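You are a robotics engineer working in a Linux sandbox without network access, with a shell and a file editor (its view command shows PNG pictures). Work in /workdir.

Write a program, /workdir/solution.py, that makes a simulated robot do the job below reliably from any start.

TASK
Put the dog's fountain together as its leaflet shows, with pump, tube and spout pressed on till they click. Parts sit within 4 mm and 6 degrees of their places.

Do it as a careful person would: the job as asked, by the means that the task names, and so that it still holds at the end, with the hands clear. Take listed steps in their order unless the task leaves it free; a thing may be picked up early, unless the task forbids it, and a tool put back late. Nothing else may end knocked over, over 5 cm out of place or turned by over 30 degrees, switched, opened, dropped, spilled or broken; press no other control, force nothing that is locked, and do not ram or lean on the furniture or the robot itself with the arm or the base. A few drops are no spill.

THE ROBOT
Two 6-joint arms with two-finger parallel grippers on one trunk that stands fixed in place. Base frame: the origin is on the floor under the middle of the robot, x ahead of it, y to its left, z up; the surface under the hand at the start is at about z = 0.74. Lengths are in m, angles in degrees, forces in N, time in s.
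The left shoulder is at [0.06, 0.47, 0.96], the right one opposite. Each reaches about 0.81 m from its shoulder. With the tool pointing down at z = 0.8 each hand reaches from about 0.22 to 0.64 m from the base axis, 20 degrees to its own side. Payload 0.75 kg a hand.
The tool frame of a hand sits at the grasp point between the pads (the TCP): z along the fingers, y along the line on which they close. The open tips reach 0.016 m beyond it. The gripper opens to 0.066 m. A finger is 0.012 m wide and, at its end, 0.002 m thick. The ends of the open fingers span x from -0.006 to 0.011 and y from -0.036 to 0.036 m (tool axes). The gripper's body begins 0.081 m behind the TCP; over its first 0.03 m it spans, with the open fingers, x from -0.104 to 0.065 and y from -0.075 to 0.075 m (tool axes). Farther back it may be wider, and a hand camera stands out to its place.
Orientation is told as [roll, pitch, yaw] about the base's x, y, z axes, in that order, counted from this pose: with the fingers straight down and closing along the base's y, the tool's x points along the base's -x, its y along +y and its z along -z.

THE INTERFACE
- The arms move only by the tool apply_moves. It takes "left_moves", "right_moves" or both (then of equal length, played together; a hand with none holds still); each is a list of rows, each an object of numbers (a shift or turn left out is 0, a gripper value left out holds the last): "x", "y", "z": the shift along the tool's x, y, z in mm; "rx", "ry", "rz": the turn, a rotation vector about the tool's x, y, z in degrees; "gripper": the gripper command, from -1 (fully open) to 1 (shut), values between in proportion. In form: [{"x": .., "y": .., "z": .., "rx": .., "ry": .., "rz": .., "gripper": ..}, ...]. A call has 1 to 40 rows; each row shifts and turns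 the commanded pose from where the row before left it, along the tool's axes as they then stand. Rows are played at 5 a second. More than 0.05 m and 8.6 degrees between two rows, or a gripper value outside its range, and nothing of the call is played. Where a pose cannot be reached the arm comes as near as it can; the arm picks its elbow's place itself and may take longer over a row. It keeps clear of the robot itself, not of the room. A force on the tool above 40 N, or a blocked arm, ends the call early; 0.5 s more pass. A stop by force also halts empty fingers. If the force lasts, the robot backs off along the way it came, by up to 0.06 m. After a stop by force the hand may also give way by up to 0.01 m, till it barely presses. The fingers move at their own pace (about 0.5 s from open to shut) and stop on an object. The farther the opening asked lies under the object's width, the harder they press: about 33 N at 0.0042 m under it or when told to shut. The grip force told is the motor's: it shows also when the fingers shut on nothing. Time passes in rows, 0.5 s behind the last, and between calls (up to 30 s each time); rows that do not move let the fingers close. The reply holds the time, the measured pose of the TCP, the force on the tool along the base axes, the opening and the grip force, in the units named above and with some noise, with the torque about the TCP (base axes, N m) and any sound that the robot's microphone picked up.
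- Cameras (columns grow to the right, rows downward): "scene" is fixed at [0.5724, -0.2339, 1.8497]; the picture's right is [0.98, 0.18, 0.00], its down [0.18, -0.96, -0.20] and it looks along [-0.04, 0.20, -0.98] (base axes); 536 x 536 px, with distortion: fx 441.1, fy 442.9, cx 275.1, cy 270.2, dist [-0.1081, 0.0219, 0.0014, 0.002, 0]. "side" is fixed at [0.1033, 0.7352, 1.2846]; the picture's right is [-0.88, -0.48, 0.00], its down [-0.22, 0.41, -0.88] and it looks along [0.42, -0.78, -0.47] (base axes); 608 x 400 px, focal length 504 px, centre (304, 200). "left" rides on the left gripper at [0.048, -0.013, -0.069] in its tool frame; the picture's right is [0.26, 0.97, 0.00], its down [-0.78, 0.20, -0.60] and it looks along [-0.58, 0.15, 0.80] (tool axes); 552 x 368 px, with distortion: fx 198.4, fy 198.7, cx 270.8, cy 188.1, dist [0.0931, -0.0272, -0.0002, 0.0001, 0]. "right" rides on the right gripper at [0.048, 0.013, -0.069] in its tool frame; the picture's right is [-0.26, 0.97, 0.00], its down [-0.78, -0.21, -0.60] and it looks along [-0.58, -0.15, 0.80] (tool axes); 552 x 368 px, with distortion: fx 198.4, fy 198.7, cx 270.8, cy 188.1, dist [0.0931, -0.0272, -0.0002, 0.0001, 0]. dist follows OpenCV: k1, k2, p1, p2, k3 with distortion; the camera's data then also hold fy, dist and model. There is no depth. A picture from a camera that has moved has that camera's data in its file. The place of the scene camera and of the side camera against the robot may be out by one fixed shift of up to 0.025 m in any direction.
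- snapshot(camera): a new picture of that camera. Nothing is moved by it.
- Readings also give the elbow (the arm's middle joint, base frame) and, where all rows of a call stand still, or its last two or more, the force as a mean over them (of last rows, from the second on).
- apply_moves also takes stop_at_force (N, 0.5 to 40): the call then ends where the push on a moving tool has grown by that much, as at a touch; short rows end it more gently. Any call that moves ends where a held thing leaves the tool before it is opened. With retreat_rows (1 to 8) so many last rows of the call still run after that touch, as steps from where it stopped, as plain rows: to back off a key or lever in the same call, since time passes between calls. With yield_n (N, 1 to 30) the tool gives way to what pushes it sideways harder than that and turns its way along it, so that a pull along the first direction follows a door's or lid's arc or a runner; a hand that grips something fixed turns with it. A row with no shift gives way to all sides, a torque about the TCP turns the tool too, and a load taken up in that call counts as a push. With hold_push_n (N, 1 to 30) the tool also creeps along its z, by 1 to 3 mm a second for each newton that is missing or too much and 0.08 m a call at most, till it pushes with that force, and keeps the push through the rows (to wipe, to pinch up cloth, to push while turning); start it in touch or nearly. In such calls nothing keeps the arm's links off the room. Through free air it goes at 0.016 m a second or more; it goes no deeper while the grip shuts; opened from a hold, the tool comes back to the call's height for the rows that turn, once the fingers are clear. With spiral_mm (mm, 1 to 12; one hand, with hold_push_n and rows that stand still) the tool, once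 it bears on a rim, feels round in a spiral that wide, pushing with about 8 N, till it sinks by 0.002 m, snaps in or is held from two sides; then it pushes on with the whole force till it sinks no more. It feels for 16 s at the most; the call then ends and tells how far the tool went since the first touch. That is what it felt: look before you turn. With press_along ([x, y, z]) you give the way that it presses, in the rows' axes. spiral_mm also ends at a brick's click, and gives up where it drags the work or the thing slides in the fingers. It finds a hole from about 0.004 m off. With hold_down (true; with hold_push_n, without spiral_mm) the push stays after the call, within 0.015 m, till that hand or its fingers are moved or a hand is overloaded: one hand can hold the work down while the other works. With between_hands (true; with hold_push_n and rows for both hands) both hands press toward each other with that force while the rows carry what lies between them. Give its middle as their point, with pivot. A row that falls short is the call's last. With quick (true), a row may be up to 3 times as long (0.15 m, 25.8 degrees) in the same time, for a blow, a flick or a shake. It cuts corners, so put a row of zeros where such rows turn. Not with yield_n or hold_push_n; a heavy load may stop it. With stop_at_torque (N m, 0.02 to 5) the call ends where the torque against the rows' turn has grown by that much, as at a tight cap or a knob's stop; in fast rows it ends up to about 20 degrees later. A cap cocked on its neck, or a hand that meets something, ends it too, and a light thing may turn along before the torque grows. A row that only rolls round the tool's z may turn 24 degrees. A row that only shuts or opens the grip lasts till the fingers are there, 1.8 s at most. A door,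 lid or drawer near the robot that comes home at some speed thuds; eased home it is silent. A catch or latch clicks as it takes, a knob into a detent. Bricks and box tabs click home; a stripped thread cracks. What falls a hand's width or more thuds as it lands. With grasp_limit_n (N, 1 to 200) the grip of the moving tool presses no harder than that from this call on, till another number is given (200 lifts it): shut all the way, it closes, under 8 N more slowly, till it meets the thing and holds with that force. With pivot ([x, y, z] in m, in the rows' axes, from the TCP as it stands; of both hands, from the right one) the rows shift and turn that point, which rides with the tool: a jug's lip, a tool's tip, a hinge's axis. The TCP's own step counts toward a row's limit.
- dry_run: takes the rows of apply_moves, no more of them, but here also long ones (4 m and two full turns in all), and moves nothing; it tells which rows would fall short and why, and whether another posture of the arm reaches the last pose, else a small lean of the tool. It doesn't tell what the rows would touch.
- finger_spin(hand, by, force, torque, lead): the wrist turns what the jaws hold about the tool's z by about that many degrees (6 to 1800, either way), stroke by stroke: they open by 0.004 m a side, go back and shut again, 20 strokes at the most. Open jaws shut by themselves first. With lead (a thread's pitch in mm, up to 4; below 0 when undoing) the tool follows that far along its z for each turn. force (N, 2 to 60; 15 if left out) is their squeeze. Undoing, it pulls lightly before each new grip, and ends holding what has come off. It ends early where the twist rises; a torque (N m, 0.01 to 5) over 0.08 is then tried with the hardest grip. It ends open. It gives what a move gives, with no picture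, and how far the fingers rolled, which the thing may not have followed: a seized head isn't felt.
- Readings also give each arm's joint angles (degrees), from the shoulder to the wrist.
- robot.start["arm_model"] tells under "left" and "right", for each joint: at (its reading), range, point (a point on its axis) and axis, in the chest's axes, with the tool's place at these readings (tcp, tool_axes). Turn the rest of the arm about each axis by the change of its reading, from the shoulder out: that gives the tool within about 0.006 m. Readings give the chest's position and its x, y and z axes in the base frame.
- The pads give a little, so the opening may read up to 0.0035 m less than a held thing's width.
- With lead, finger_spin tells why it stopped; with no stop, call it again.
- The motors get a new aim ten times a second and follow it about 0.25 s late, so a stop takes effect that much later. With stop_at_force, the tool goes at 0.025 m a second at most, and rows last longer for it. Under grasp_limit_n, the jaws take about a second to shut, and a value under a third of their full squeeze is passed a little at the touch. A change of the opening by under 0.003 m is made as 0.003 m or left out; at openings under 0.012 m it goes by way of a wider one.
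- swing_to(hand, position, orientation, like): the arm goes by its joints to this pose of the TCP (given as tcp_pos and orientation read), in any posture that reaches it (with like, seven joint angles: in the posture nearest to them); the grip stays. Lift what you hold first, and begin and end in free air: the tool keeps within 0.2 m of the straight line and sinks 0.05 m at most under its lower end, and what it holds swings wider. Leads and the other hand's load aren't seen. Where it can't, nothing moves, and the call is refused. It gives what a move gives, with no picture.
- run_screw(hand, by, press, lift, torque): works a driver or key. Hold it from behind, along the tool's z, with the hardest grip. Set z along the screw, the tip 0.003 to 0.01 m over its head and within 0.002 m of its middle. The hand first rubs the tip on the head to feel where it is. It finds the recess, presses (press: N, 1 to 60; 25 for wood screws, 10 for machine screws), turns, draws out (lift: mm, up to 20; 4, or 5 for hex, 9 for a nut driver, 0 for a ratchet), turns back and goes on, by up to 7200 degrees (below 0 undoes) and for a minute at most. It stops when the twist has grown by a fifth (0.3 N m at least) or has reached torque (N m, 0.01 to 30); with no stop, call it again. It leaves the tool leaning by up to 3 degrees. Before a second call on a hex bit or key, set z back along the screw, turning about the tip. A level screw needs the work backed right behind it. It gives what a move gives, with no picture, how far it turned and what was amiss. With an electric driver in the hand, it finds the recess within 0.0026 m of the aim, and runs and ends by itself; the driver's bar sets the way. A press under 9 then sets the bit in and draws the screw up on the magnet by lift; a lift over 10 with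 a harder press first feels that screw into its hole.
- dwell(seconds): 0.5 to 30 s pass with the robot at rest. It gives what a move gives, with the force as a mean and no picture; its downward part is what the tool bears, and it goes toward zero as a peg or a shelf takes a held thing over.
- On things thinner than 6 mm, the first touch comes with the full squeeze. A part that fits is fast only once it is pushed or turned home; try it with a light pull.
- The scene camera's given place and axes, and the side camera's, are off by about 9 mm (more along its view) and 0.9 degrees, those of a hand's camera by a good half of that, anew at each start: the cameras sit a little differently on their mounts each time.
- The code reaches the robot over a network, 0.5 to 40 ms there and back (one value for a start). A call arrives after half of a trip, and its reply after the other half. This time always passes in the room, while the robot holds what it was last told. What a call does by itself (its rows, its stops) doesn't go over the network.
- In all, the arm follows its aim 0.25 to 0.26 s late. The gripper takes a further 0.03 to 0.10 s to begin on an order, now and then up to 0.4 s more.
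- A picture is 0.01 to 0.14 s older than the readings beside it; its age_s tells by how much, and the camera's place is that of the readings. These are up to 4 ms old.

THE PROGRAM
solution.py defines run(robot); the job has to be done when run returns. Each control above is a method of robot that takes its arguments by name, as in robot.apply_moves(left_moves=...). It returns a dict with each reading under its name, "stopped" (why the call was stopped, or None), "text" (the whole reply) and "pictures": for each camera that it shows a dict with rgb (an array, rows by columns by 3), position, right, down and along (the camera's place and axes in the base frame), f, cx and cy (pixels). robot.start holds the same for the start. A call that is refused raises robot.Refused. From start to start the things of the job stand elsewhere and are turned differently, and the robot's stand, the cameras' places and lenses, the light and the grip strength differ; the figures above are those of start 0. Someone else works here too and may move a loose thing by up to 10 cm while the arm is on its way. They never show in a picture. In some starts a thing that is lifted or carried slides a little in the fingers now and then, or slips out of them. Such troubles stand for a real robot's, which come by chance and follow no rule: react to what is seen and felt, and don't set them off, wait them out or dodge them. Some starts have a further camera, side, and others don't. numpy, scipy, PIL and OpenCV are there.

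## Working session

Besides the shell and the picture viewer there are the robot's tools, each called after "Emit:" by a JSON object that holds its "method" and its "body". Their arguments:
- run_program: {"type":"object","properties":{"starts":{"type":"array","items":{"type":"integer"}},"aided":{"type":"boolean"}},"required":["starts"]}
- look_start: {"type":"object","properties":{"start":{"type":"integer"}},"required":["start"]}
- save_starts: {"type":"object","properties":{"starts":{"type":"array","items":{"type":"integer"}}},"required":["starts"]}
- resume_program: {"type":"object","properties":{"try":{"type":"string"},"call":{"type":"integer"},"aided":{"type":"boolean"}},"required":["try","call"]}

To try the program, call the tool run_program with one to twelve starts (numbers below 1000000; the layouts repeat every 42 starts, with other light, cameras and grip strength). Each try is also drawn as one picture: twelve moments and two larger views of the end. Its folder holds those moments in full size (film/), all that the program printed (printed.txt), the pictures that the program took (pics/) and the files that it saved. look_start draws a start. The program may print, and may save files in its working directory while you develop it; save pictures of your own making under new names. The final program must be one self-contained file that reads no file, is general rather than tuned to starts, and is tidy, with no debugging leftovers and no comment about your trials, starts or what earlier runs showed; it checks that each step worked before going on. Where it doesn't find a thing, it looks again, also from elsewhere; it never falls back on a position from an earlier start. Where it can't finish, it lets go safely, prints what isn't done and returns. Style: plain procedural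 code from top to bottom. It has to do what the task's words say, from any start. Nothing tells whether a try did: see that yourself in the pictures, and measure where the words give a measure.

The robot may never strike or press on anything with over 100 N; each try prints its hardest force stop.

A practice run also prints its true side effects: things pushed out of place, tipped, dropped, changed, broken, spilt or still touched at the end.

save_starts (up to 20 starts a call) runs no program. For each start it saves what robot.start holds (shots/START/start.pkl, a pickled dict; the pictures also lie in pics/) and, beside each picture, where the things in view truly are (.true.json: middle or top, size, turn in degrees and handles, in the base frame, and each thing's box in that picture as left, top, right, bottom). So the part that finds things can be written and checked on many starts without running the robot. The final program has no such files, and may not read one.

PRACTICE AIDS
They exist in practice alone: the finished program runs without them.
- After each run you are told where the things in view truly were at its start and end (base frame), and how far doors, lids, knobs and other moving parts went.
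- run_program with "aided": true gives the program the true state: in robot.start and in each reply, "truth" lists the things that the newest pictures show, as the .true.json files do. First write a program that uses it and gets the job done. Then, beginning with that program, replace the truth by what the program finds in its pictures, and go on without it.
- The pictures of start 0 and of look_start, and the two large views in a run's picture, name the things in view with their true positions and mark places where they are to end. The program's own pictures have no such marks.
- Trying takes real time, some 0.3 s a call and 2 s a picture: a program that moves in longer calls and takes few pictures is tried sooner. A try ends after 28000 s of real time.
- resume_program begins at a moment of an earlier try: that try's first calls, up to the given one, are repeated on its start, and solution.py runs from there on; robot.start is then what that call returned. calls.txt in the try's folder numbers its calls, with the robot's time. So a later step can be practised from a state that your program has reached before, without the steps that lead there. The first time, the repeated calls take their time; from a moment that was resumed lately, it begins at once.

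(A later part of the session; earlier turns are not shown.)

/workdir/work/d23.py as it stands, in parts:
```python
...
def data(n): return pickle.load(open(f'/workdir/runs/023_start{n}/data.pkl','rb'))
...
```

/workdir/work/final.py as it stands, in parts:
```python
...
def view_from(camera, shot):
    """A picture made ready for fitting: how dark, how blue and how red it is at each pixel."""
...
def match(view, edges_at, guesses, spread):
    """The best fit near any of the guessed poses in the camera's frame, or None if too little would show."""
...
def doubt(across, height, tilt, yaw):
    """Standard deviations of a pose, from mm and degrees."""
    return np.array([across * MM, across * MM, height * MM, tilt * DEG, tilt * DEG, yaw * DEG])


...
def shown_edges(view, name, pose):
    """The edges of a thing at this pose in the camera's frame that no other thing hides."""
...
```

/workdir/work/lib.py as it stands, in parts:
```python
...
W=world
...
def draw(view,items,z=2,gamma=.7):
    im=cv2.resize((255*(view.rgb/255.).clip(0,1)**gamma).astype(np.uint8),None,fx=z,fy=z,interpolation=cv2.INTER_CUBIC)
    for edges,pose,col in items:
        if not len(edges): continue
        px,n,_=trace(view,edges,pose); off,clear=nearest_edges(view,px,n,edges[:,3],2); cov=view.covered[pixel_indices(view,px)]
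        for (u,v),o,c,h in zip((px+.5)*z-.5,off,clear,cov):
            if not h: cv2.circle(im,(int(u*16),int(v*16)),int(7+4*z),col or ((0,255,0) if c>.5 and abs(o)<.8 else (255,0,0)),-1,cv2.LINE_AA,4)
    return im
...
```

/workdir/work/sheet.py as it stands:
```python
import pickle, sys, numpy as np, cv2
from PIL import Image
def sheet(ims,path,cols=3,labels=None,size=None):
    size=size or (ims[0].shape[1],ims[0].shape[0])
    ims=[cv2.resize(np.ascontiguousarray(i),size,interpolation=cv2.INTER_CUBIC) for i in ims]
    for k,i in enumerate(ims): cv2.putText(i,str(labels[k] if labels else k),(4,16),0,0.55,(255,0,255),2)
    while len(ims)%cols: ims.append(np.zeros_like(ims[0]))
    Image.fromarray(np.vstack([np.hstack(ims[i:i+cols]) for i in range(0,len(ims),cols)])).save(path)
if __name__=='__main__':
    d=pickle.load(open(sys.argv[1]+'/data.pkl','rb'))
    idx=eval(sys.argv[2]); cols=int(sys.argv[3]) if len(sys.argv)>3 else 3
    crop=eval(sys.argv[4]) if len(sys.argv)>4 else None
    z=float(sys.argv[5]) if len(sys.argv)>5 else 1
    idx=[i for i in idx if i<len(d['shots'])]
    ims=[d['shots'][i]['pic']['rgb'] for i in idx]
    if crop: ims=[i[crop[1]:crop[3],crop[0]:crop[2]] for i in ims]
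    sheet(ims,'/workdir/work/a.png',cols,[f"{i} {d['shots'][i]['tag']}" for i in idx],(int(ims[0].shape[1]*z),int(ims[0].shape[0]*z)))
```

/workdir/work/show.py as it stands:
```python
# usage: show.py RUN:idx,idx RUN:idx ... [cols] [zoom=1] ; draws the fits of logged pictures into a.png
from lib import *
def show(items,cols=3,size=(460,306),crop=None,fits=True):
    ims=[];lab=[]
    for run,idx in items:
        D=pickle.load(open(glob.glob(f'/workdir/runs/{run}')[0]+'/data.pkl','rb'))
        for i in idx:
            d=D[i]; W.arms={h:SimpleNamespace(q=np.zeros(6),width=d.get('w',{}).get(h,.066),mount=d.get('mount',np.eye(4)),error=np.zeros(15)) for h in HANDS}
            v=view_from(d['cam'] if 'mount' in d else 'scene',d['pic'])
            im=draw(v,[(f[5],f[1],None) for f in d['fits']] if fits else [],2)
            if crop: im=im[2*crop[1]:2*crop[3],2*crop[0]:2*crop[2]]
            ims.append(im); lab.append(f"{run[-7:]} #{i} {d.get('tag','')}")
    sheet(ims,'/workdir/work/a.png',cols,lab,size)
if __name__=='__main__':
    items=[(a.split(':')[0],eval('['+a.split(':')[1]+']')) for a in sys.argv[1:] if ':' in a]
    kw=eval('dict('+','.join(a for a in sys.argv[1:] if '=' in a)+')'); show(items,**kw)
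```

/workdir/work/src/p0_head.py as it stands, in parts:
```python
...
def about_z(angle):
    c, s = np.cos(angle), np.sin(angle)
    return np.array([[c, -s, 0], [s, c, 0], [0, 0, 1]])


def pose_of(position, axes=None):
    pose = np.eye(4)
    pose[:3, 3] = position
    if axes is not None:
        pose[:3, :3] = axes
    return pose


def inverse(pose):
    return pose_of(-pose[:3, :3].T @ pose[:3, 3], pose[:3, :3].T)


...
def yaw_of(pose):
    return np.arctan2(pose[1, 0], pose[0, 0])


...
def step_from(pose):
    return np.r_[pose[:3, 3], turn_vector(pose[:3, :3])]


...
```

```bash
cd /workdir/work; export OMP_NUM_THREADS=1 OPENBLAS_NUM_THREADS=1; python3 show.py 057_start38:24,26,28,31 cols=2 "size=(828,552)" fits=False; cp a.png b.png; ls ../runs/057_start38 | head -40; cd ../runs; for d in 047_* 049_* 054_* 055_* 057_start80; do echo -n "$d: "; awk '/advance ring/{f=1} /advance tube/{f=0} f' $d/log.txt | grep -E "jaws|wedge|off\[|>>" | sed -E 's/^ *[0-9]+ +//; s/look #[0-9]+ . ok .*ring:/ring:/; s/ (ba|tr|pu|se|fi|tu|ca|pl)\b//g' | tr '\n' ';' | cut -c1-330; echo; done
```

```text
calls.txt
ck_0.pkl
ck_140.pkl
ck_154.pkl
ck_168.pkl
ck_182.pkl
ck_196.pkl
ck_210.pkl
ck_224.pkl
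ck_238.pkl
ck_252.pkl
ck_85.pkl
data.pkl
film
film.png
log.txt
pics
plays.pkl
printed.txt
solution.py
047_start47: jaws 54.4  T[-1.4 -1.7] z25 t10;jaws 65.6  T[0. 0.] z11 t0;look_for_wedge no T[0. 0.] z11 t0;ring:0.72/47/1[ 0.3  0.2 -0.8] | off[ 0.4  0.7 10.5] t1.4 T[0. 0.] z11 t0;

047_start50: jaws 55.0  T[-4.  -0.3] z13 t22;jaws 65.9  T[1.  0.1] z11 t0;look_for_wedge no T[1.  0.1] z11 t0;ring:0.72/46/1[ 0.1  0.  -0.1] | off[-0.1 -0.  11. ] t2.2 T[1.  0.1] z11 t0;

047_start53: jaws 54.6  T[-3.2 -0.1] z24 t11;jaws 66.1  T[-0.9 -0.4] z14 t10;look_for_wedge >> wedge 12 T[-0.9 -0.4] z14 t10;look_for_wedge no T[0.9 0.4] z11 t0;ring:0.80/55/1[ 0.1 -0.1 -0.1] | off[-1.3  0.1 11. ] t2.1 T[0.9 0.4] z11 t0;

047_start55: jaws 65.9  T[357.  14. 761.] t0;jaws 54.4  T[ 0.2 -1. ] z31 t3;jaws 65.9  T[0. 0.] z11 t0;look_for_wedge no T[0. 0.] z11 t0;ring:0.66/43/1[ 0.1 -0.  -0.2] | off[ 0.6 -0.3 11. ] t2.2 T[0. 0.] z11 t0;

047_start56: jaws 54.3  T[0.9 0.4] z11 t0;jaws 65.5  T[-0.4  0.9] z11 t0;look_for_wedge no T[-0.4  0.9] z11 t0;ring:0.75/50/1[ 0.3  0.  -0.5] | off[ 0.1 -0.5 10.7] t2.6 T[-0.4  0.9] z11 t0;

047_start57: jaws 54.9  T[-0.8 -1.2] z16 t15;jaws 65.4  T[-0.2  1. ] z11 t0;look_for_wedge no T[-0.2  1. ] z11 t0;ring:0.76/50/1[ 0.1 -0.1 -0.1] | off[-0.4 -0.5 11.1] t2.4 T[-0.2  1. ] z11 t0;

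047_start58: jaws 54.4  T[0. 0.] z28 t6;jaws 65.5  T[ 0.1 -1. ] z11 t0;look_for_wedge no T[ 0.1 -1. ] z11 t0;ring:0.74/50/1[ 0.1 -0.1 -0.2] | off[ 0.7  0.4 11.1] t2.6 T[ 0.1 -1. ] z11 t0;

047_start59: >> Trouble: the ring is not where it was.;jaws 54.4  T[-0.2 -1. ] z29 t5;jaws 66.0  T[-1.   0.2] z11 t0;look_for_wedge no T[-1.   0.2] z11 t0;ring:0.70/46/2[ 0.1 -0.  -0.1] | off[-1.1 -0.1 10.8] t3.3 T[-1.   0.2] z11 t0;

047_start60: jaws 54.0  T[ 1.  -0.1] z11 t0;jaws 65.9  T[0.1 1. ] z11 t0;look_for_wedge no T[0.1 1. ] z11 t0;ring:0.78/51/2[ 0.4  0.2 -0.7] | off[ 0.2 -1.1 10.8] t3.2 T[0.1 1. ] z11 t0;

047_start61: jaws 54.5  T[ 0.2 -1. ] z11 t0;jaws 65.3  T[-0.2  1. ] z11 t0;look_for_wedge no T[-0.2  1. ] z11 t0;ring:0.73/49/1[ 0.3  0.1 -0.7] | off[ 0.1 -0.2 10.4] t2.8 T[-0.2  1. ] z11 t0;

047_start62: jaws 54.2  T[ 1. -0.] z11 t0;jaws 66.0  T[ 1. -1.] z11 t0;look_for_wedge no T[ 1. -1.] z11 t0;ring:0.70/47/1[ 0.3  0.  -0.5] | off[ 0.7 -0.6 10.9] t2.4 T[ 1. -1.] z11 t0;

047_start63: jaws 54.7  T[-1.8  1.3] z29 t5;jaws 66.0  T[-0.1 -1. ] z11 t0;look_for_wedge no T[-0.1 -1. ] z11 t0;ring:0.71/48/1[ 0.1  0.  -0.1] | off[-0.3  0.1 10.8] t3.0 T[-0.1 -1. ] z11 t0;

049_start103: jaws 54.2  T[-0.2  1. ] z11 t0;jaws 66.1  T[-0.2  1. ] z11 t0;look_for_wedge no T[-0.2  1. ] z11 t0;ring:0.69/46/2[ 0.3  0.1 -0.7] | off[-0.3 -0.1 10.1] t3.2 T[-0.2  1. ] z11 t0;

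049_start107: jaws 54.7  T[0. 0.] z11 t0;jaws 65.5  T[ 1.  -0.1] z11 t0;look_for_wedge no T[ 1.  -0.1] z11 t0;ring:0.74/49/1[ 0.1 -0.1 -0.2] | off[-0.9  0.5 10.8] t2.1 T[ 1.  -0.1] z11 t0;

049_start84: >> Trouble: the ring has slipped in the fingers.;jaws 54.4  T[0. 0.] z11 t0;jaws 65.6  T[0. 0.] z11 t0;look_for_wedge no T[0. 0.] z11 t0;ring:0.74/51/1[ 0.2  0.1 -0.5] | off[ 0.8 -0.7 11. ] t2.2 T[0. 0.] z11 t0;

049_start86: jaws 54.6  T[0.3 1. ] z31 t3;jaws 65.7  T[0. 0.] z11 t0;look_for_wedge no T[0. 0.] z11 t0;ring:0.78/54/1[ 0.4  0.  -0.7] | off[-0.5 -0.9 11. ] t1.5 T[0. 0.] z11 t0;

049_start88: jaws 54.6  T[-0.1  1. ] z18 t12;jaws 66.0  T[ 0.1 -1. ] z11 t0;look_for_wedge no T[ 0.1 -1. ] z11 t0;ring:0.74/50/1[ 0.3  0.1 -0.6] | off[-0.1 -0.9 10.9] t2.7 T[ 0.1 -1. ] z11 t0;

049_start90: jaws 54.7  T[ 2.  -0.3] z14 t14;jaws 65.7  T[-1.   0.2] z11 t0;look_for_wedge no T[-1.   0.2] z11 t0;ring:0.75/50/1[ 0.1 -0.1 -0.1] | off[-0.3 -1.1 10.8] t2.2 T[-1.   0.2] z11 t0;

049_start92: jaws 54.6  T[-4.  -0.2] z15 t19;jaws 66.0  T[0. 0.] z11 t0;look_for_wedge no T[0. 0.] z11 t0;ring:0.81/21/1[ 0.2 -0.  -0.1] | off[-0.8  0.3 11.6] t1.9 T[0. 0.] z11 t0;

049_start94: jaws 55.4  T[-2.8  0.4] z17 t20;>> Trouble: the left arm stopped in row 4 (left hand): the held thing left the tool; the commanded pose is now the measured one.;jaws 65.9  T[0.8 0.6] z11 t0;look_for_wedge no T[0.8 0.6] z11 t0;ring:0.80/55/0[ 0.2 -0.2 -0.5] | off[-0.7 -0.4 11.1] t1.5 T[0.8 0.6] z11 t0;

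049_start97: jaws 65.9  T[360.   7. 761.] t0;jaws 54.6  T[0. 0.] z30 t3;jaws 65.5  T[ 1.1 -0.8] z11 t0;look_for_wedge no T[ 1.1 -0.8] z11 t0;ring:0.75/49/1[-0.  -0.1 -0. ] | off[-0.7 -0.4 10.7] t2.3 T[ 1.1 -0.8] z11 t0;

049_start99: jaws 54.5  T[-0.5 -2.2] z17 t11;jaws 66.1  T[0. 0.] z11 t0;look_for_wedge no T[0. 0.] z11 t0;ring:0.70/47/2[ 0.2 -0.1 -0.4] | off[-1.3 -0.9 10.7] t2.7 T[0. 0.] z11 t0;

054_start130: jaws 54.2  T[-0.1  1. ] z25 t9;jaws 65.9  T[0. 0.] z11 t0;look_for_wedge no T[0. 0.] z11 t0;ring:0.73/48/1[ 0.3  0.1 -0.5] | off[ 0.4 -0.3 10.6] t3.0 T[0. 0.] z11 t0;

054_start61: jaws 54.5  T[ 0.2 -1. ] z11 t0;jaws 65.7  T[0. 0.] z11 t0;look_for_wedge no T[0. 0.] z11 t0;ring:0.71/48/1[ 0.4  0.2 -0.8] | off[ 0.2 -0.4 10.4] t2.9 T[0. 0.] z11 t0;

054_start84: jaws 54.8  T[0. 0.] z11 t0;jaws 65.8  T[-0.3  1. ] z11 t0;look_for_wedge no T[-0.3  1. ] z11 t0;ring:0.71/48/2[ 0.3  0.1 -0.6] | off[-0.3 -0.9 10.5] t3.3 T[-0.3  1. ] z11 t0;

054_start88: jaws 54.6  T[-1.  -0.1] z11 t0;jaws 65.7  T[0. 0.] z11 t0;look_for_wedge no T[0. 0.] z11 t0;ring:0.76/50/1[ 0.2  0.1 -0.4] | off[-0.5 -0.2 10.5] t2.6 T[0. 0.] z11 t0;

055_start101: jaws 55.0  T[ 1.7 -2.3] z21 t15;jaws 65.5  T[0.1 1. ] z11 t0;look_for_wedge no T[0.1 1. ] z11 t0;ring:0.78/53/1[-0.1 -0.   0.3] | off[-0.3  0.5 11. ] t2.9 T[0.1 1. ] z11 t0;

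055_start105: jaws 55.0  T[ 1.  -0.2] z11 t0;jaws 65.9  T[0.2 1. ] z11 t0;look_for_wedge no T[0.2 1. ] z11 t0;ring:0.76/51/1[ 0.2  0.  -0.3] | off[-0.1 -0.7 11. ] t3.1 T[0.2 1. ] z11 t0;

055_start110: jaws 54.7  T[0.5 1.9] z28 t7;jaws 65.8  T[-1.   0.3] z11 t0;look_for_wedge no T[-1.   0.3] z11 t0;ring:0.73/48/0[-0.  -0.  -0.1] | off[-0.7 -0.6 10.3] t1.1 T[-1.   0.3] z11 t0;

055_start135: jaws 53.6  T[ 1.  -0.2] z17 t10;jaws 65.7  T[0. 0.] z11 t0;look_for_wedge no T[0. 0.] z11 t0;ring:0.70/46/1[ 0.2 -0.  -0.5] | off[ 0.1 -0.3 10.5] t2.7 T[0. 0.] z11 t0;

055_start172: jaws 54.3  T[ 6.8 -7.3] z6 t39;jaws 65.8  T[ 5.6 -5.4] z7 t35;look_for_wedge >> wedge 32 T[ 6.5 -4.3] z6 t35;look_for_wedge >> wedge 18 T[-1.2  1.9] z14 t13;look_for_wedge no T[ 0.1 -1. ] z11 t0;ring:0.72/47/2[ 0.2  0.6 -1.1] | off[ 0.6 -1.4 10.3] t2.6 T[ 0.1 -1. ] z11 t0;

055_start85: jaws 54.4  T[0.9 0.4] z29 t5;jaws 66.0  T[0. 0.] z11 t0;look_for_wedge no T[0. 0.] z11 t0;ring:0.69/45/2[ 0.2  0.2 -0.4] | off[ 0.1 -0.4 10.5] t3.3 T[0. 0.] z11 t0;

055_start87: jaws 65.7  T[394. -73. 761.] t0;jaws 55.0  T[ 3.8 -3.3] z14 t27;jaws 65.9  T[ 2.7 -4.2] z13 t27;look_for_wedge >> wedge 25 T[ 3.7 -4.3] z13 t27;look_for_wedge no T[-1.1 -0.9] z11 t0;ring:0.78/52/1[ 0.2  0.3 -0.8] | off[ 0.7  0.9 11.2] t1.2 T[-1.1 -0.9] z11 t0;

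055_start89: jaws 55.0  T[0. 0.] z11 t0;jaws 66.0  T[0.2 1. ] z11 t0;look_for_wedge no T[0.2 1. ] z11 t0;ring:0.79/52/1[ 0.1  0.2 -0.6] | off[ 0.3  0.5 10.6] t2.9 T[0.2 1. ] z11 t0;

055_start91: jaws 54.1  T[-1.  -0.1] z11 t0;jaws 66.0  T[0. 0.] z11 t0;look_for_wedge no T[0. 0.] z11 t0;ring:0.82/53/0[ 0.  -0.1 -0.2] | off[ 0.   0.4 10.6] t0.8 T[0. 0.] z11 t0;

055_start93: jaws 55.0  T[1.3 1.8] z29 t4;jaws 65.5  T[-1.   0.2] z11 t0;look_for_wedge no T[-1.   0.2] z11 t0;ring:0.78/49/1[ 0.3 -0.1 -0.6] | off[ 0.9 -0.4 11.1] t1.6 T[-1.   0.2] z11 t0;

055_start95: jaws 54.5  T[-1.9 -0.6] z31 t3;jaws 66.0  T[0. 0.] z11 t0;look_for_wedge no T[0. 0.] z11 t0;ring:0.70/48/1[ 0.2 -0.  -0.2] | off[-0.3  0.3 10.9] t2.5 T[0. 0.] z11 t0;

055_start98: jaws 54.3  T[-0.4  0.9] z11 t0;jaws 66.0  T[0. 0.] z11 t0;look_for_wedge no T[0. 0.] z11 t0;ring:0.75/47/2[ 0.2 -0.  -0.4] | off[ 0.  -0.6 10.6] t3.5 T[0. 0.] z11 t0;

057_start80: jaws 54.1  T[-6.5  6.6] z7 t36;jaws 66.0  T[-6.4  5.6] z6 t35;look_for_wedge >> wedge 32 T[-6.4  5.6] z6 t36;look_for_wedge >> wedge 16 T[-0.9 -1.1] z16 t13;look_for_wedge no T[0.9 1.1] z11 t0;ring:0.70/47/1[ 0.4  0.3 -0.7] | off[ 0.8 -0.  10.7] t3.0 T[0.9 1.1] z11 t0;
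```

View /workdir/work/b.png

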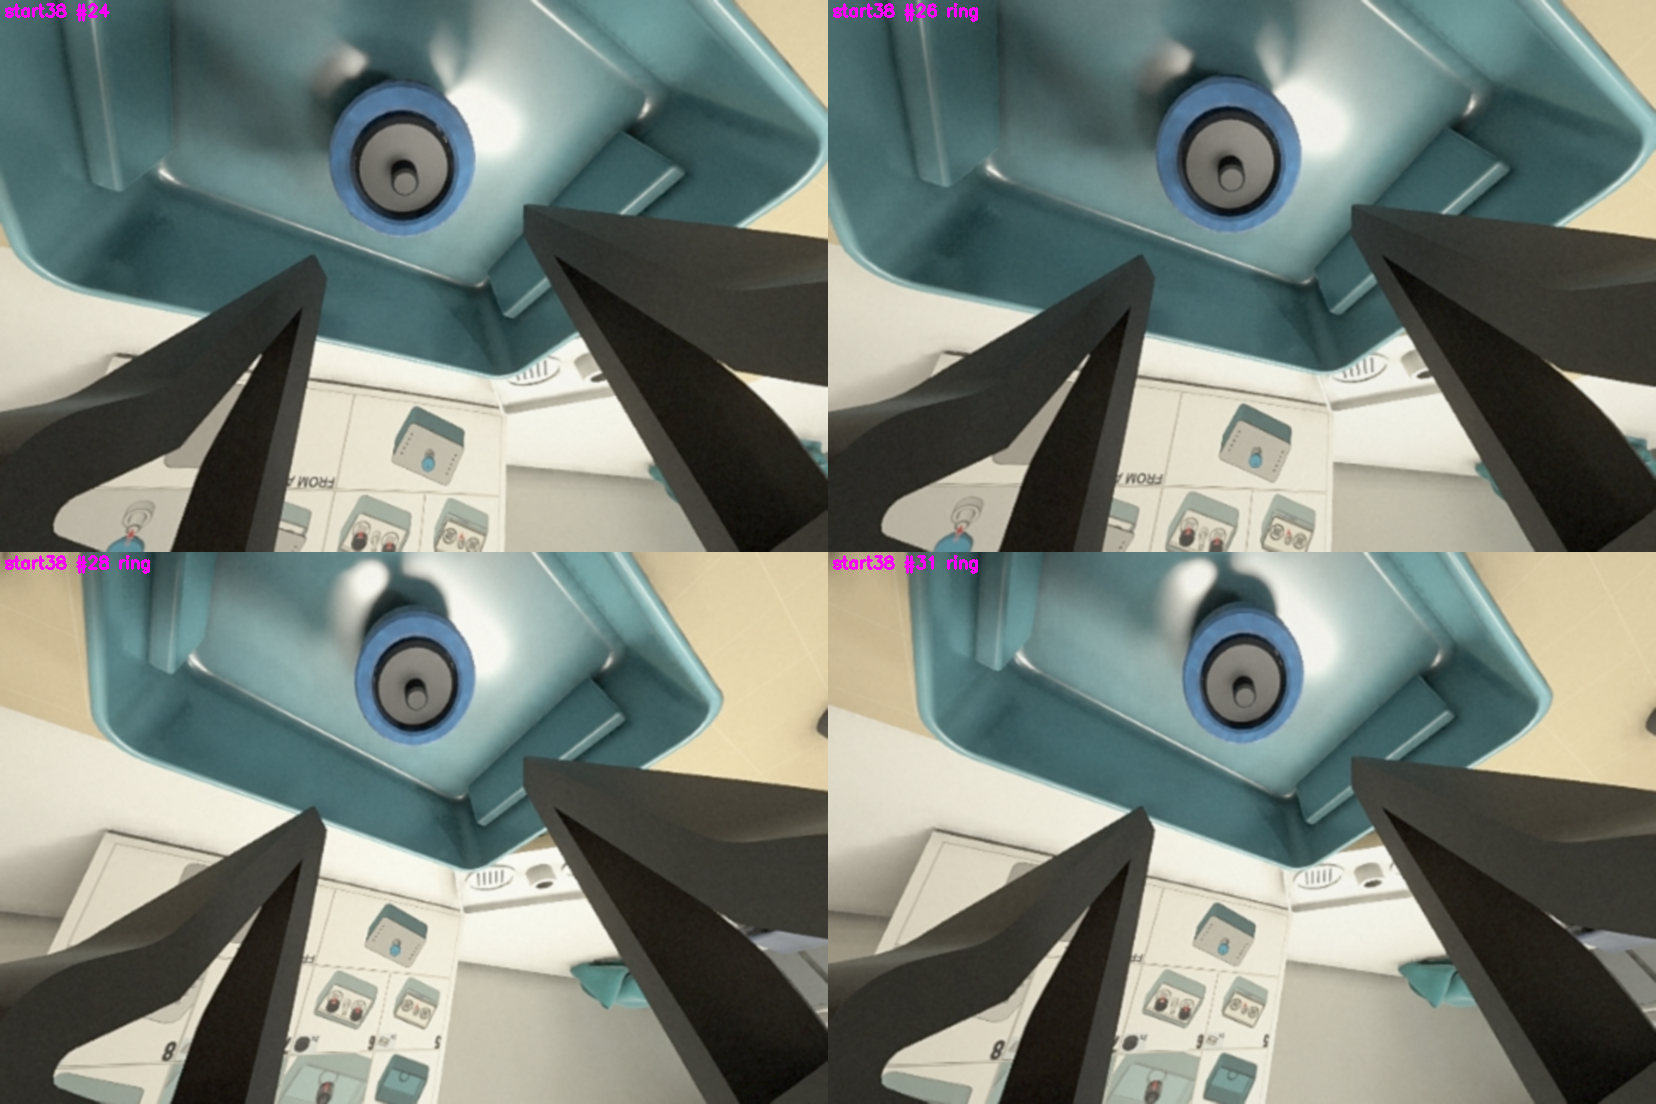

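```bash
cd /workdir/work; export OMP_NUM_THREADS=1 OPENBLAS_NUM_THREADS=1; grep -n "def best_fit" -A22 src/p5_find.py; grep -n "def resting" -A22 src/p5_find.py; cat src/p6_travel.py; cat ../runs/056_start38/pics/416_right.json; ls ../runs | tail -60 | tr '\n' ' '; ls ../runs/*/data.pkl | wc -l; df -h /workdir | tail -1
```

```text
85:def best_fit(view, name, groups, deviation):
86-    """The best likely fit, from one search near each group of guessed poses."""
87-    camera, kind = camera_pose(view), kind_of(name)
88-    fits = [match(view, lambda pose: shown_edges(view, name, pose), inverse(camera) @ np.array(group), spread_of(kind, group[0], deviation))
89-            for group in groups]
90-    least = 0 if view.camera not in HANDS else 55 if SHAPES[kind].round else 200
91-    fits = [fit for fit in fits if fit and fit.extent > least and right_colour(view, kind, fit.pose)]
92-    return max((fit for fit in fits if could_rest(name, camera @ fit.pose) and not is_refuted(kind, camera @ fit.pose)),
93-               key=merit, default=None)
94-
95-
96-def resting(kind, pose):
97-    """What to expect of a loose part that is seen at this pose: its pose and the doubt about it."""
98-    middle = middle_of(kind, pose)
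99-    floor = floor_under(kind, middle[None, :2])[0] if kind != "board" else BOARD_TOP
100-    level = 10 if SHAPES[kind].round else 0 if lost_at(kind) else 3
101-    if kind in ("board", "basin") or tilt_of(pose) < level * DEG and abs(floor - BOARD_TOP) < MM:
102-        return pose_of([pose[0, 3], pose[1, 3], BOARD_TOP], about_z(yaw_of(pose))), doubt(50, 0.3, 0.2, 20)
103-    for tilt in FALLEN.get(kind, ()):
104-        rest = lying(kind, np.r_[middle[:2], floor], tilt * DEG, np.arctan2(pose[1, 2], pose[0, 2]))
105-        if abs(tilt_of(pose) - tilt * DEG) < 12 * DEG and abs(middle_of(kind, rest)[2] - middle[2]) < 0.01:
106-            return rest @ pose_of(0, about_z(yaw_of(inverse(rest) @ pose))), doubt(50, 1.5, 2.5, 20)
107-    return pose, doubt(50, 7, 12, 20)
96:def resting(kind, pose):
97-    """What to expect of a loose part that is seen at this pose: its pose and the doubt about it."""
98-    middle = middle_of(kind, pose)
99-    floor = floor_under(kind, middle[None, :2])[0] if kind != "board" else BOARD_TOP
100-    level = 10 if SHAPES[kind].round else 0 if lost_at(kind) else 3
101-    if kind in ("board", "basin") or tilt_of(pose) < level * DEG and abs(floor - BOARD_TOP) < MM:
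102-        return pose_of([pose[0, 3], pose[1, 3], BOARD_TOP], about_z(yaw_of(pose))), doubt(50, 0.3, 0.2, 20)
103-    for tilt in FALLEN.get(kind, ()):
104-        rest = lying(kind, np.r_[middle[:2], floor], tilt * DEG, np.arctan2(pose[1, 2], pose[0, 2]))
105-        if abs(tilt_of(pose) - tilt * DEG) < 12 * DEG and abs(middle_of(kind, rest)[2] - middle[2]) < 0.01:
106-            return rest @ pose_of(0, about_z(yaw_of(inverse(rest) @ pose))), doubt(50, 1.5, 2.5, 20)
107-    return pose, doubt(50, 7, 12, 20)
108-
109-
110-def adopt(view, name, fit):
111-    """Take a fit for the thing's new place. A fitted part takes the basin along, turned as little as may be."""
112-    pose = camera_pose(view) @ fit.pose
113-    if name in ("basin", *world.done) and name in world.parts:
114-        flip = pose_of(0, about_z(np.pi * (gap_between(pose, place_of(name))[1] > np.pi / 2)))
115-        moved = pose @ flip @ inverse(place_of(name)) @ place_of("basin")
116-        new_stay("basin", resting("basin", moved)[0], doubt(6, 0.3, 0.2, 3))
117-    else:
118-        record(view, new_stay(name, *resting(kind_of(name), pose)), fit)
# ---------------------------------------------------------------- getting about

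def held_by(hand):
    return next((name for name, stay in world.parts.items() if stay.base == hand), None)


def safe_height(hand):
    """The height of the TCP from which hand and load pass over everything."""
    load = held_by(hand)
    top = max([BOARD_TOP + SHAPES["tube"].height] + [corners_of(name)[:, 2].max() for name in world.parts if name != load])
    hang = tool_pose(hand)[2, 3] - corners_of(load)[:, 2].min() if load else 0
    return top + max(hang, TIP) + 0.03


def rise(hand):
    now = tool_pose(hand)
    if now[2, 3] < safe_height(hand) - 8 * MM:
        glide(hand, raised(now, safe_height(hand) - now[2, 3]), 0.02)


def travel(hand, goal):
    """Up, across with the joints turning evenly, and down to the goal."""
    rise(hand)
    if world.arms[hand].adrift:
        anchor(hand)
    first, last = tool_pose(hand), within_reach(hand, raised(goal, max(0, safe_height(hand) - goal[2, 3])))
    start, end = world.arms[hand].q, joints_for(hand, last)
    count = int(max(gap_between(first, last)[0] / 0.035, np.abs(end - start).max() / (6 * DEG))) + 1
    poses = []
    for share in np.arange(1, count + 1) / count:
        pose = tool_pose(hand, start + share * (end - start))
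        poses.append(within_reach(hand, raised(pose, first[2, 3] + share * (last[2, 3] - first[2, 3]) - pose[2, 3])))
    follow(hand, poses)
    if last[2, 3] > goal[2, 3]:
        glide(hand, goal, 0.02)


def park(hand):
    """Out of the way of the other arm and of the scene camera."""
    heading = np.sign(SHOULDER[hand][1]) * 25 * DEG
    pose = pose_of(SHOULDER[hand] + about_z(heading) @ [0.25, 0, 0.02], hand_axes(heading))
    if gap_between(tool_pose(hand), pose)[0] > 0.06:
        travel(hand, pose)


def take_turn(hand):
    park(HANDS[1 - HANDS.index(hand)])


def viewpoint(hand, point, spin, lean, distance):
    """A pose from which the hand's camera sees a point clear of the fingers."""
    axes = hand_axes(bearing(hand, point) + spin * DEG, lean * DEG)
    pose = pose_of(point - axes @ (distance * unit(np.array([-0.22, 0, 1])) + mount(hand)[:3, 3]), axes)
    return within_reach(hand, raised(pose, max(0, safe_height(hand) + 0.01 - pose[2, 3])))


def distance_from(hand, point):
    return np.linalg.norm(np.asarray(point)[..., :2] - SHOULDER[hand][:2], axis=-1)
{"position": [0.3456, -0.0092, 0.9574], "right": [-0.5527, 0.8293, 0.0819], "down": [0.6309, 0.3522, 0.6914], "along": [0.5445, 0.4338, -0.7179], "f": 198.4, "cx": 270.8, "cy": 188.1, "fy": 198.7, "dist": [0.0931, -0.0272, -0.0002, 0.0001, 0], "model": "radial", "age_s": 0.042}046_start52 046_start54 047_start47 047_start50 047_start53 047_start55 047_start56 047_start57 047_start58 047_start59 047_start60 047_start61 047_start62 047_start63 048_start64 048_start66 048_start67 048_start68 048_start69 048_start70 049_start103 049_start107 049_start84 049_start86 049_start88 049_start90 049_start92 049_start94 049_start97 049_start99 054_start130 054_start61 054_start84 054_start88 055_start101 055_start105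 055_start110 055_start135 055_start172 055_start85 055_start87 055_start89 055_start91 055_start93 055_start95 055_start98 056_start30 056_start31 056_start32 056_start33 056_start34 056_start35 056_start36 056_start37 056_start38 056_start39 056_start40 056_start41 057_start38 057_start80 63
/dev/vda        252G   21G   61G  25% /
```

```bash
cd /workdir/runs; for k in tray "first filter" "second filter"; do echo "== $k"; for d in 047_* 049_* 054_* 055_* 057_start80; do awk -v k="$k" '$0 ~ "insert .* "k{f=1} /advance/{f=0} f' $d/log.txt | grep -E "off\[" | tail -1 | sed -E 's/.*ok .*(tray|firs|seco):([0-9.]+)\/([0-9]+)\/([0-9]+).*off(\[[^]]*\] t[0-9.]+).*/\2 \5/' ; done | tr '\n' ';'; echo; done; echo; for k in tray "filter"; do echo "== sink $k"; for d in 047_* 049_* 054_* 055_* 057_start80; do awk -v k="$k" '$0 ~ "insert .* "k{f=1} /advance/{f=0} f' $d/log.txt | grep -E " sink " | sed -E 's/.*sink \[ *[-0-9.]+ +[-0-9.]+ +([-0-9.]+) *\].*/\1/' ; done | sort -n | tr '\n' ' '; echo; done
```

```text
== tray
0.85 [-0.2 -0.8 44.4] t0.3;0.83 [-0.3  1.  45.3] t0.2;0.86 [-1.1  0.8 45. ] t0.5;0.84 [ 0.6 -0.2 45.2] t0.3;0.83 [-1.4 -1.  45.4] t0.3;0.85 [-1.7 -0.7 45.2] t0.2;0.85 [ 0.7 -0.2 45.6] t0.0;0.80 [-1.2 -0.8 45.2] t0.6;0.77 [-1.2 -1.2 45.6] t0.6;0.82 [-1.2 -0.6 45.3] t0.2;0.87 [-0.5  0.5 45.1] t0.1;0.84 [-1.   0.7 45.5] t0.1;0.82 [-0.8 -0.7 45.3] t0.1;0.86 [-1. -1. 45.] t0.4;0.79 [-0.2 -0.  44.7] t0.7;0.83 [ 0.3 -1.5 45.2] t0.5;0.83 [-0.2 -0.8 45.7] t0.1;0.83 [ 0.3 -0.2 45.5] t0.3;0.85 [-0.8  1.2 45.2] t0.5;0.84 [-0.4  0.9 44.8] t0.7;0.76 [ 0.7  0.2 45. ] t0.4;0.83 [-1.5  0.2 45.2] t0.7;0.78 [-0.9 -0.5 46.3] t0.2;0.80 [-0.5 -1.4 45.2] t0.1;0.80 [-0.9  0.7 44.8] t0.8;0.83 [-0.3 -1.1 45.7] t0.1;0.83 [-0.9 -0.2 45.4] t0.2;0.83 [-0.3 -0.1 45.6] t0.1;0.84 [ 1.  -0.9 46.3]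 t0.6;0.80 [ 0.3 -1.4 44.7] t0.3;0.83 [-0.4 -1.3 45.7] t0.0;0.82 [-1.6 -0.7 44.9] t0.6;0.86 [-0.1 -0.7 45.5] t0.2;0.87 [ 0.  -0.3 44.2] t0.3;0.83 [-1.1  1.1 44.7] t0.3;0.81 [-0.1 -0.7 44.8] t0.3;0.83 [-1.2  1.2 44.9] t0.4;0.82 [-0.6 -1.1 45.1] t0.2;0.79 [ 0.3 -0.2 46.2] t0.2;
== first filter
0.67 [-56.4   0.   49.3] t0.1;0.74 [55.4  0.9 50.2] t0.4;0.73 [54.6 -0.  50.3] t0.3;0.75 [-54.7   0.1  50.2] t0.6;0.76 [54.8 -1.3 51. ] t0.7;0.79 [54.1 -0.2 50.8] t1.1;0.72 [57.4 -1.6 50.9] t0.5;0.70 [55.  -1.  50.3] t0.8;0.74 [54.4 -1.4 50.7] t0.8;0.71 [55.1 -0.8 50.5] t0.5;0.71 [-56.2   0.   50.1] t0.3;0.74 [-57.4   0.4  50.9] t0.2;0.78 [54.9 -1.1 50.5] t0.7;0.62 [55.5  0.6 52.8] t5.2;0.76 [56.9 -0.3 49.9] t0.8;0.67 [-56.8  -1.6  50.2] t0.8;0.79 [56.1 -1.9 50.6] t0.4;0.80 [-55.    0.6  50.3] t0.6;0.74 [55.6  0.9 50.4] t0.6;0.76 [55.3  2.2 50.9] t0.4;0.77 [-54.5  -0.1  50.4] t0.4;0.75 [54.1  0.9 50.6] t0.9;0.75 [54.6 -0.4 50.9] t0.5;0.79 [55.5 -1.6 50.6] t0.2;0.72 [55.   0.8 50.1] t0.4;0.71 [56.5 -0.3 51.3] t2.2;0.75 [54.6 -1.  50.5] t0.3;0.74 [54.7  0.1 50.6] t0.2;0.77 [-55.9  -0.5  50.7] t0.7;0.72 [-56.6  -1.3  50. ] t0.7;0.78 [56.1 -2.  51. ] t0.8;0.70 [-57.8  -0.6  50.7] t0.7;0.78 [-56.4  -0.8  50.6] t0.2;0.74 [-55.7   0.2  49.5] t0.3;0.74 [55.2  1.1 50.2] t0.8;0.71 [-57.5   0.6  50.3] t2.1;0.78 [54.8  1.7 50.5] t0.4;0.80 [55.2 -1.7 50.8] t0.4;0.80 [54.5 -0.1 50.9] t0.2;
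== second filter
0.64 [54.1 -1.  51.5] t3.6;0.77 [-56.5   1.9  50.6] t0.6;0.75 [-55.8   0.5  50.5] t0.4;0.81 [57.3 -1.6 50.5] t0.3;0.78 [-57.4  -1.4  50.9] t0.2;0.72 [-57.2   0.4  50.9] t1.2;0.76 [-54.8  -0.9  51. ] t0.2;0.65 [-57.3  -1.   50.5] t0.4;0.71 [-57.7  -0.8  50.7] t0.4;0.69 [-56.7  -1.   49.7] t0.3;0.61 [54.5 -0.9 52.5] t4.3;0.76 [54.4  0.4 51. ] t0.2;0.71 [-57.4  -0.8  49.7] t0.3;0.75 [-57.2  -0.5  50.4] t0.3;0.72 [-54.6  -0.6  49.8] t0.9;0.67 [54.8 -1.7 50.3] t1.1;0.77 [-56.5  -1.3  50.8] t0.3;0.76 [57.4 -1.3 50.7] t0.2;0.76 [-56.7   1.6  50.6] t0.4;0.76 [-56.4   1.8  50.7] t0.2;0.74 [57.4 -0.3 50.8] t0.3;0.75 [-58.2   0.6  50.9] t0.6;0.72 [-56.1   0.1  50.4] t0.6;0.69 [-55.6   0.   49.7] t0.2;0.78 [-57.4   1.6  50.4] t0.1;0.82 [-56.8  -1.5  50.8] t0.3;0.72 [-57.5  -0.4  50.5] t0.1;0.77 [-56.1   0.1  50.7] t0.8;0.71 [56.4 -1.4 50.9] t1.2;0.81 [56.6 -2.3 50.2] t0.4;0.76 [-55.9  -1.8  51. ] t0.6;0.74 [53.9 -0.7 50.7] t0.4;0.82 [56.8 -1.3 50.8] t0.5;0.76 [56.6 -1.  50.3] t0.0;0.72 [-57.4  -0.8  50.7] t0.3;0.80 [55.7 -2.4 50.6] t0.2;0.75 [-57.6   1.8  50.8] t0.4;0.80 [-56.8  -1.7  50.5] t0.2;0.78 [-57.7  -0.2  51.1] t0.6;

== sink tray
-1.8 -1.5 -1.4 -1.4 -1. -1. -1. -1. -0.9 -0.9 -0.9 -0.9 -0.9 -0.9 -0.8 -0.8 -0.7 -0.7 -0.7 -0.7 -0.7 -0.7 -0.6 -0.5 -0.5 -0.5 -0.5 -0.4 -0.3 -0.3 -0.2 -0.1 -0. 0.2 0.3 0.5 0.5 0.9 2.4 61.5 65.7 67.1 67.1 
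== sink filter
-1.7 -1.4 -1.2 -1.1 -1.1 -0.9 -0.8 -0.8 -0.8 -0.7 -0.7 -0.7 -0.7 -0.6 -0.6 -0.6 -0.6 -0.6 -0.6 -0.6 -0.6 -0.6 -0.5 -0.5 -0.5 -0.5 -0.5 -0.5 -0.4 -0.4 -0.4 -0.4 -0.3 -0.3 -0.2 -0.2 -0.2 -0.2 -0.2 -0.2 -0.2 -0.1 -0.1 -0.1 -0.1 -0.1 -0. 0. 0. 0.1 0.1 0.1 0.1 0.2 0.2 0.2 0.2 0.2 0.2 0.2 0.3 0.3 0.3 0.3 0.3 0.3 0.4 0.4 0.6 0.6 0.7 1.1 1.2 1.3 1.3 1.6 1.7 1.9 2.1 3. 4.9 5.2 5.2 5.7 5.8 6.1 6.2 9. 
```

```bash
cd /workdir/runs; for d in 047_* 049_* 054_* 055_* 057_start80; do awk '/insert .*filter/{f=1} /advance/{f=0} f' $d/log.txt | grep -E "off\[5|off\[-5" | grep -E "\] t([2-9]\.|1[0-9])" | sed "s/^/$d /" | cut -c1-230; done; echo; for d in 047_* 049_* 054_* 055_* 057_start80; do awk '/insert .*filter/{f=1} /advance/{f=0} f' $d/log.txt | grep -E "off\[5|off\[-5" | grep -oE "T\[ ?-?5[^T]*" ; done | grep -oE "z[0-9]+ t[0-9]+" | sort | uniq -c; for d in 047_* 049_* 054_* 055_* ; do if awk '/insert .*tray/{f=1} /advance/{f=0} f' $d/log.txt | grep -qE "sink \[.* 6[0-9]\.[0-9]*\]"; then echo $d; awk '/insert .*tray/{f=1} /advance/{f=0} f' $d/log.txt | cut -c1-200; fi; done
```

```text
047_start47  334     look #55 l ok  tr ba seco:0.64/51/3[-0.5  0.1  1.4] pl tu ca | off[54.1 -1.  51.5] t3.6 T[-56.5  -0.3] z50 t0 T[55.8 -2.6] z50 t0
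047_start62  374     look #63 l ok  tr ba seco:0.61/49/5[-0.9  0.3  2.3] pl tu | off[54.5 -0.9 52.5] t4.3 T[-54.7  -1.4] z50 t0 T[57.4 -1. ] z50 t0
049_start107  372     look #58 l ok  tr ba firs:0.62/49/6[-0.7 -0.1  2.1] se tu | off[55.5  0.6 52.8] t5.2 T[-54.1   1.5] z50 t0
054_start88  397     look #62 l ok  tr ba firs:0.71/55/1[-0.1  0.3  0.7] pl tu | off[56.5 -0.3 51.3] t2.2 T[56.6 -1.5] z50 t0
055_start93  358     look #58 l ok  tr ba firs:0.71/57/1[-0.3  0.2  0.9] pl se tu | off[-57.5   0.6  50.3] t2.1 T[57.1 -1. ] z50 t0

    117 z50 t0
049_start97
 306   insert left tray d=0.602
 311     look #51 l ok  tray:0.80/177/0[-0.1  0.2  0.1] pl | in[-0.4  0.  18.6] t0.2 T[ 1.3 -1.5] z119 t0 y0
 315     settle True [ 0.1 -0.2 -1.1] yaw -0.1 ang 0.5 T[0. 0.] z116 t1 y0
 319     sink [ 0.9 -1.8 61.5] F[-8.8 11.1  6.5]
 322     look #52 l ok  tray:0.79/176/0[-0.1  0.1  0.1] pl | in[-0.3  0.  18.6] t0.5 T[-2.2 -0.6] z126 t1 y0
 326     settle True [-0.3  0.3  0.7] yaw 0.1 ang 0.3 T[-0.7  0.8] z118 t0 y0
 330     sink [ 1.6 -2.4 65.7] F[-9.3 11.9  5.8]
 333     look #53 l ok  tray:0.80/177/0[-0.   0.1  0.1] pl | in[-0.3  0.  18.5] t0.3 T[ 0.7 -0.8] z121 t0 y0
 335     settle True [ 0.4 -0.   1. ] yaw 0.1 ang 0.1 T[ 2.1 -0.9] z118 t0 y0
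 341     settle True [-0.2  0.3 -0.1] yaw 0.4 ang 0.4 T[ 2.1 -0.9] z80 t0 y0
 348     sink [ 1.1 -1.6 -0.7] F[-9.9 13.5  2.6]
 353     look #54 l ok  tray:0.76/162/0[ 0.1 -0.1 -0.2] ba pl tu ca | off[ 0.7  0.2 45. ] t0.4 T[0. 0.] z46 t0 y0
```

```bash
cd /workdir/work; export OMP_NUM_THREADS=1 OPENBLAS_NUM_THREADS=1; cat > t38.py <<'E'
from lib import *
import json
from PIL import Image
G=__import__('lib').__dict__
def load(n,w):
    d=json.load(open(f'/workdir/runs/056_start38/pics/{n}.json')); d['rgb']=np.array(Image.open(f'/workdir/runs/056_start38/pics/{n}.png').convert('RGB'))
    return d
D=pickle.load(open('/workdir/runs/057_start80/data.pkl','rb')); m=[d for d in D if d['cam']=='right' and 'mount' in d][-1]['mount']
G['camera_pose']=lambda v:v.given
W.parts={}; W.done=[]
ims=[];lab=[]
def fit(n,w,name,z,px,top,yaw):
    d=load(n,w); W.arms={h:SimpleNamespace(q=np.zeros(6),width=w,mount=m,error=np.zeros(15)) for h in HANDS}
    v=view_from('right',d); C=v.given
    r=C[:3,:3]@np.r_[(np.array(px)-v.centre)/v.focal,1]; p=C[:3,3]+r*(z+top-C[2,3])/r[2]; p[2]=z
    gs=[inverse(C)@pose_of(p,about_z((yaw+k)*DEG)) for k in(-4,0,4)]
    f=match(v,lambda pose:shown_edges(v,name,pose),gs,np.diag(doubt(4,6,2.5,2)**2))
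    f=match(v,lambda pose:shown_edges(v,name,pose),[f.pose],np.diag(doubt(2,3,1.5,1.5)**2))
    P=C@f.pose; print(n,name,f'{f.share:.2f} {f.matched:.0f}',np.round(P[:3,3]*1000,1),'yaw',round(yaw_of(P)/DEG,2),'up',P[:2,2]/DEG,'incam',step_from(f.pose)/np.repeat([MM,DEG],3))
    ims.append(draw(v,[(shown_edges(v,name,f.pose),f.pose,None)],2)); lab.append(n+name)
fit('393_right',.05,'basin',.75,(270,120),.112,118)
fit('393_right',.05,'tray',.796,(270,120),.066,118)
fit('411_right',.0304,'plate',.89,(279,177),.0246,89)
fit('416_right',.0304,'plate',.868,(278,166),.0246,118)
fit('446_right',.05,'plate',.82,(270,101),.0246,118)
fit('477_right',.04,'plate',.82,(264,72),.0246,118)
sheet(ims,'/workdir/work/a.png',2,lab,(828,552))
E
python3 t38.py
```

```text
393_right basin 0.61 92 [387.9  36.5 753.3] yaw 115.78 up [ 1.8 -1.7] incam [  -5.9 -121.   196.1 -133.1   -5.1   -6. ]
393_right tray 0.38 128 [388.2  33.8 798.2] yaw 115.4 up [ 1.3 -1.4] incam [  -4.3  -89.3  164.2 -133.3   -5.3   -6.7]
411_right plate 0.55 75 [ 469.2 -322.1  894.6] yaw 85.71 up [ 0.1 -2. ] incam [   2.8  -21.6  105.1 -134.8   -7.8   -7.6]
416_right plate 0.62 87 [387.3  30.5 862.7] yaw 115.84 up [ 2.8 -1.1] incam [   2.1  -25.2  107.9 -134.2   -8.2   -6.5]
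446_right plate 0.78 132 [388.2  33.7 824.8] yaw 115.95 up [-0.8 -3.1] incam [  -2.7  -69.5  143.5 -135.9   -8.4   -7.3]
477_right plate 0.70 125 [386.9  34.  825.3] yaw 115.8 up [-0.8 -3. ] incam [  -7.   -97.7  158.9 -129.5  -16.6  -13.8]
```

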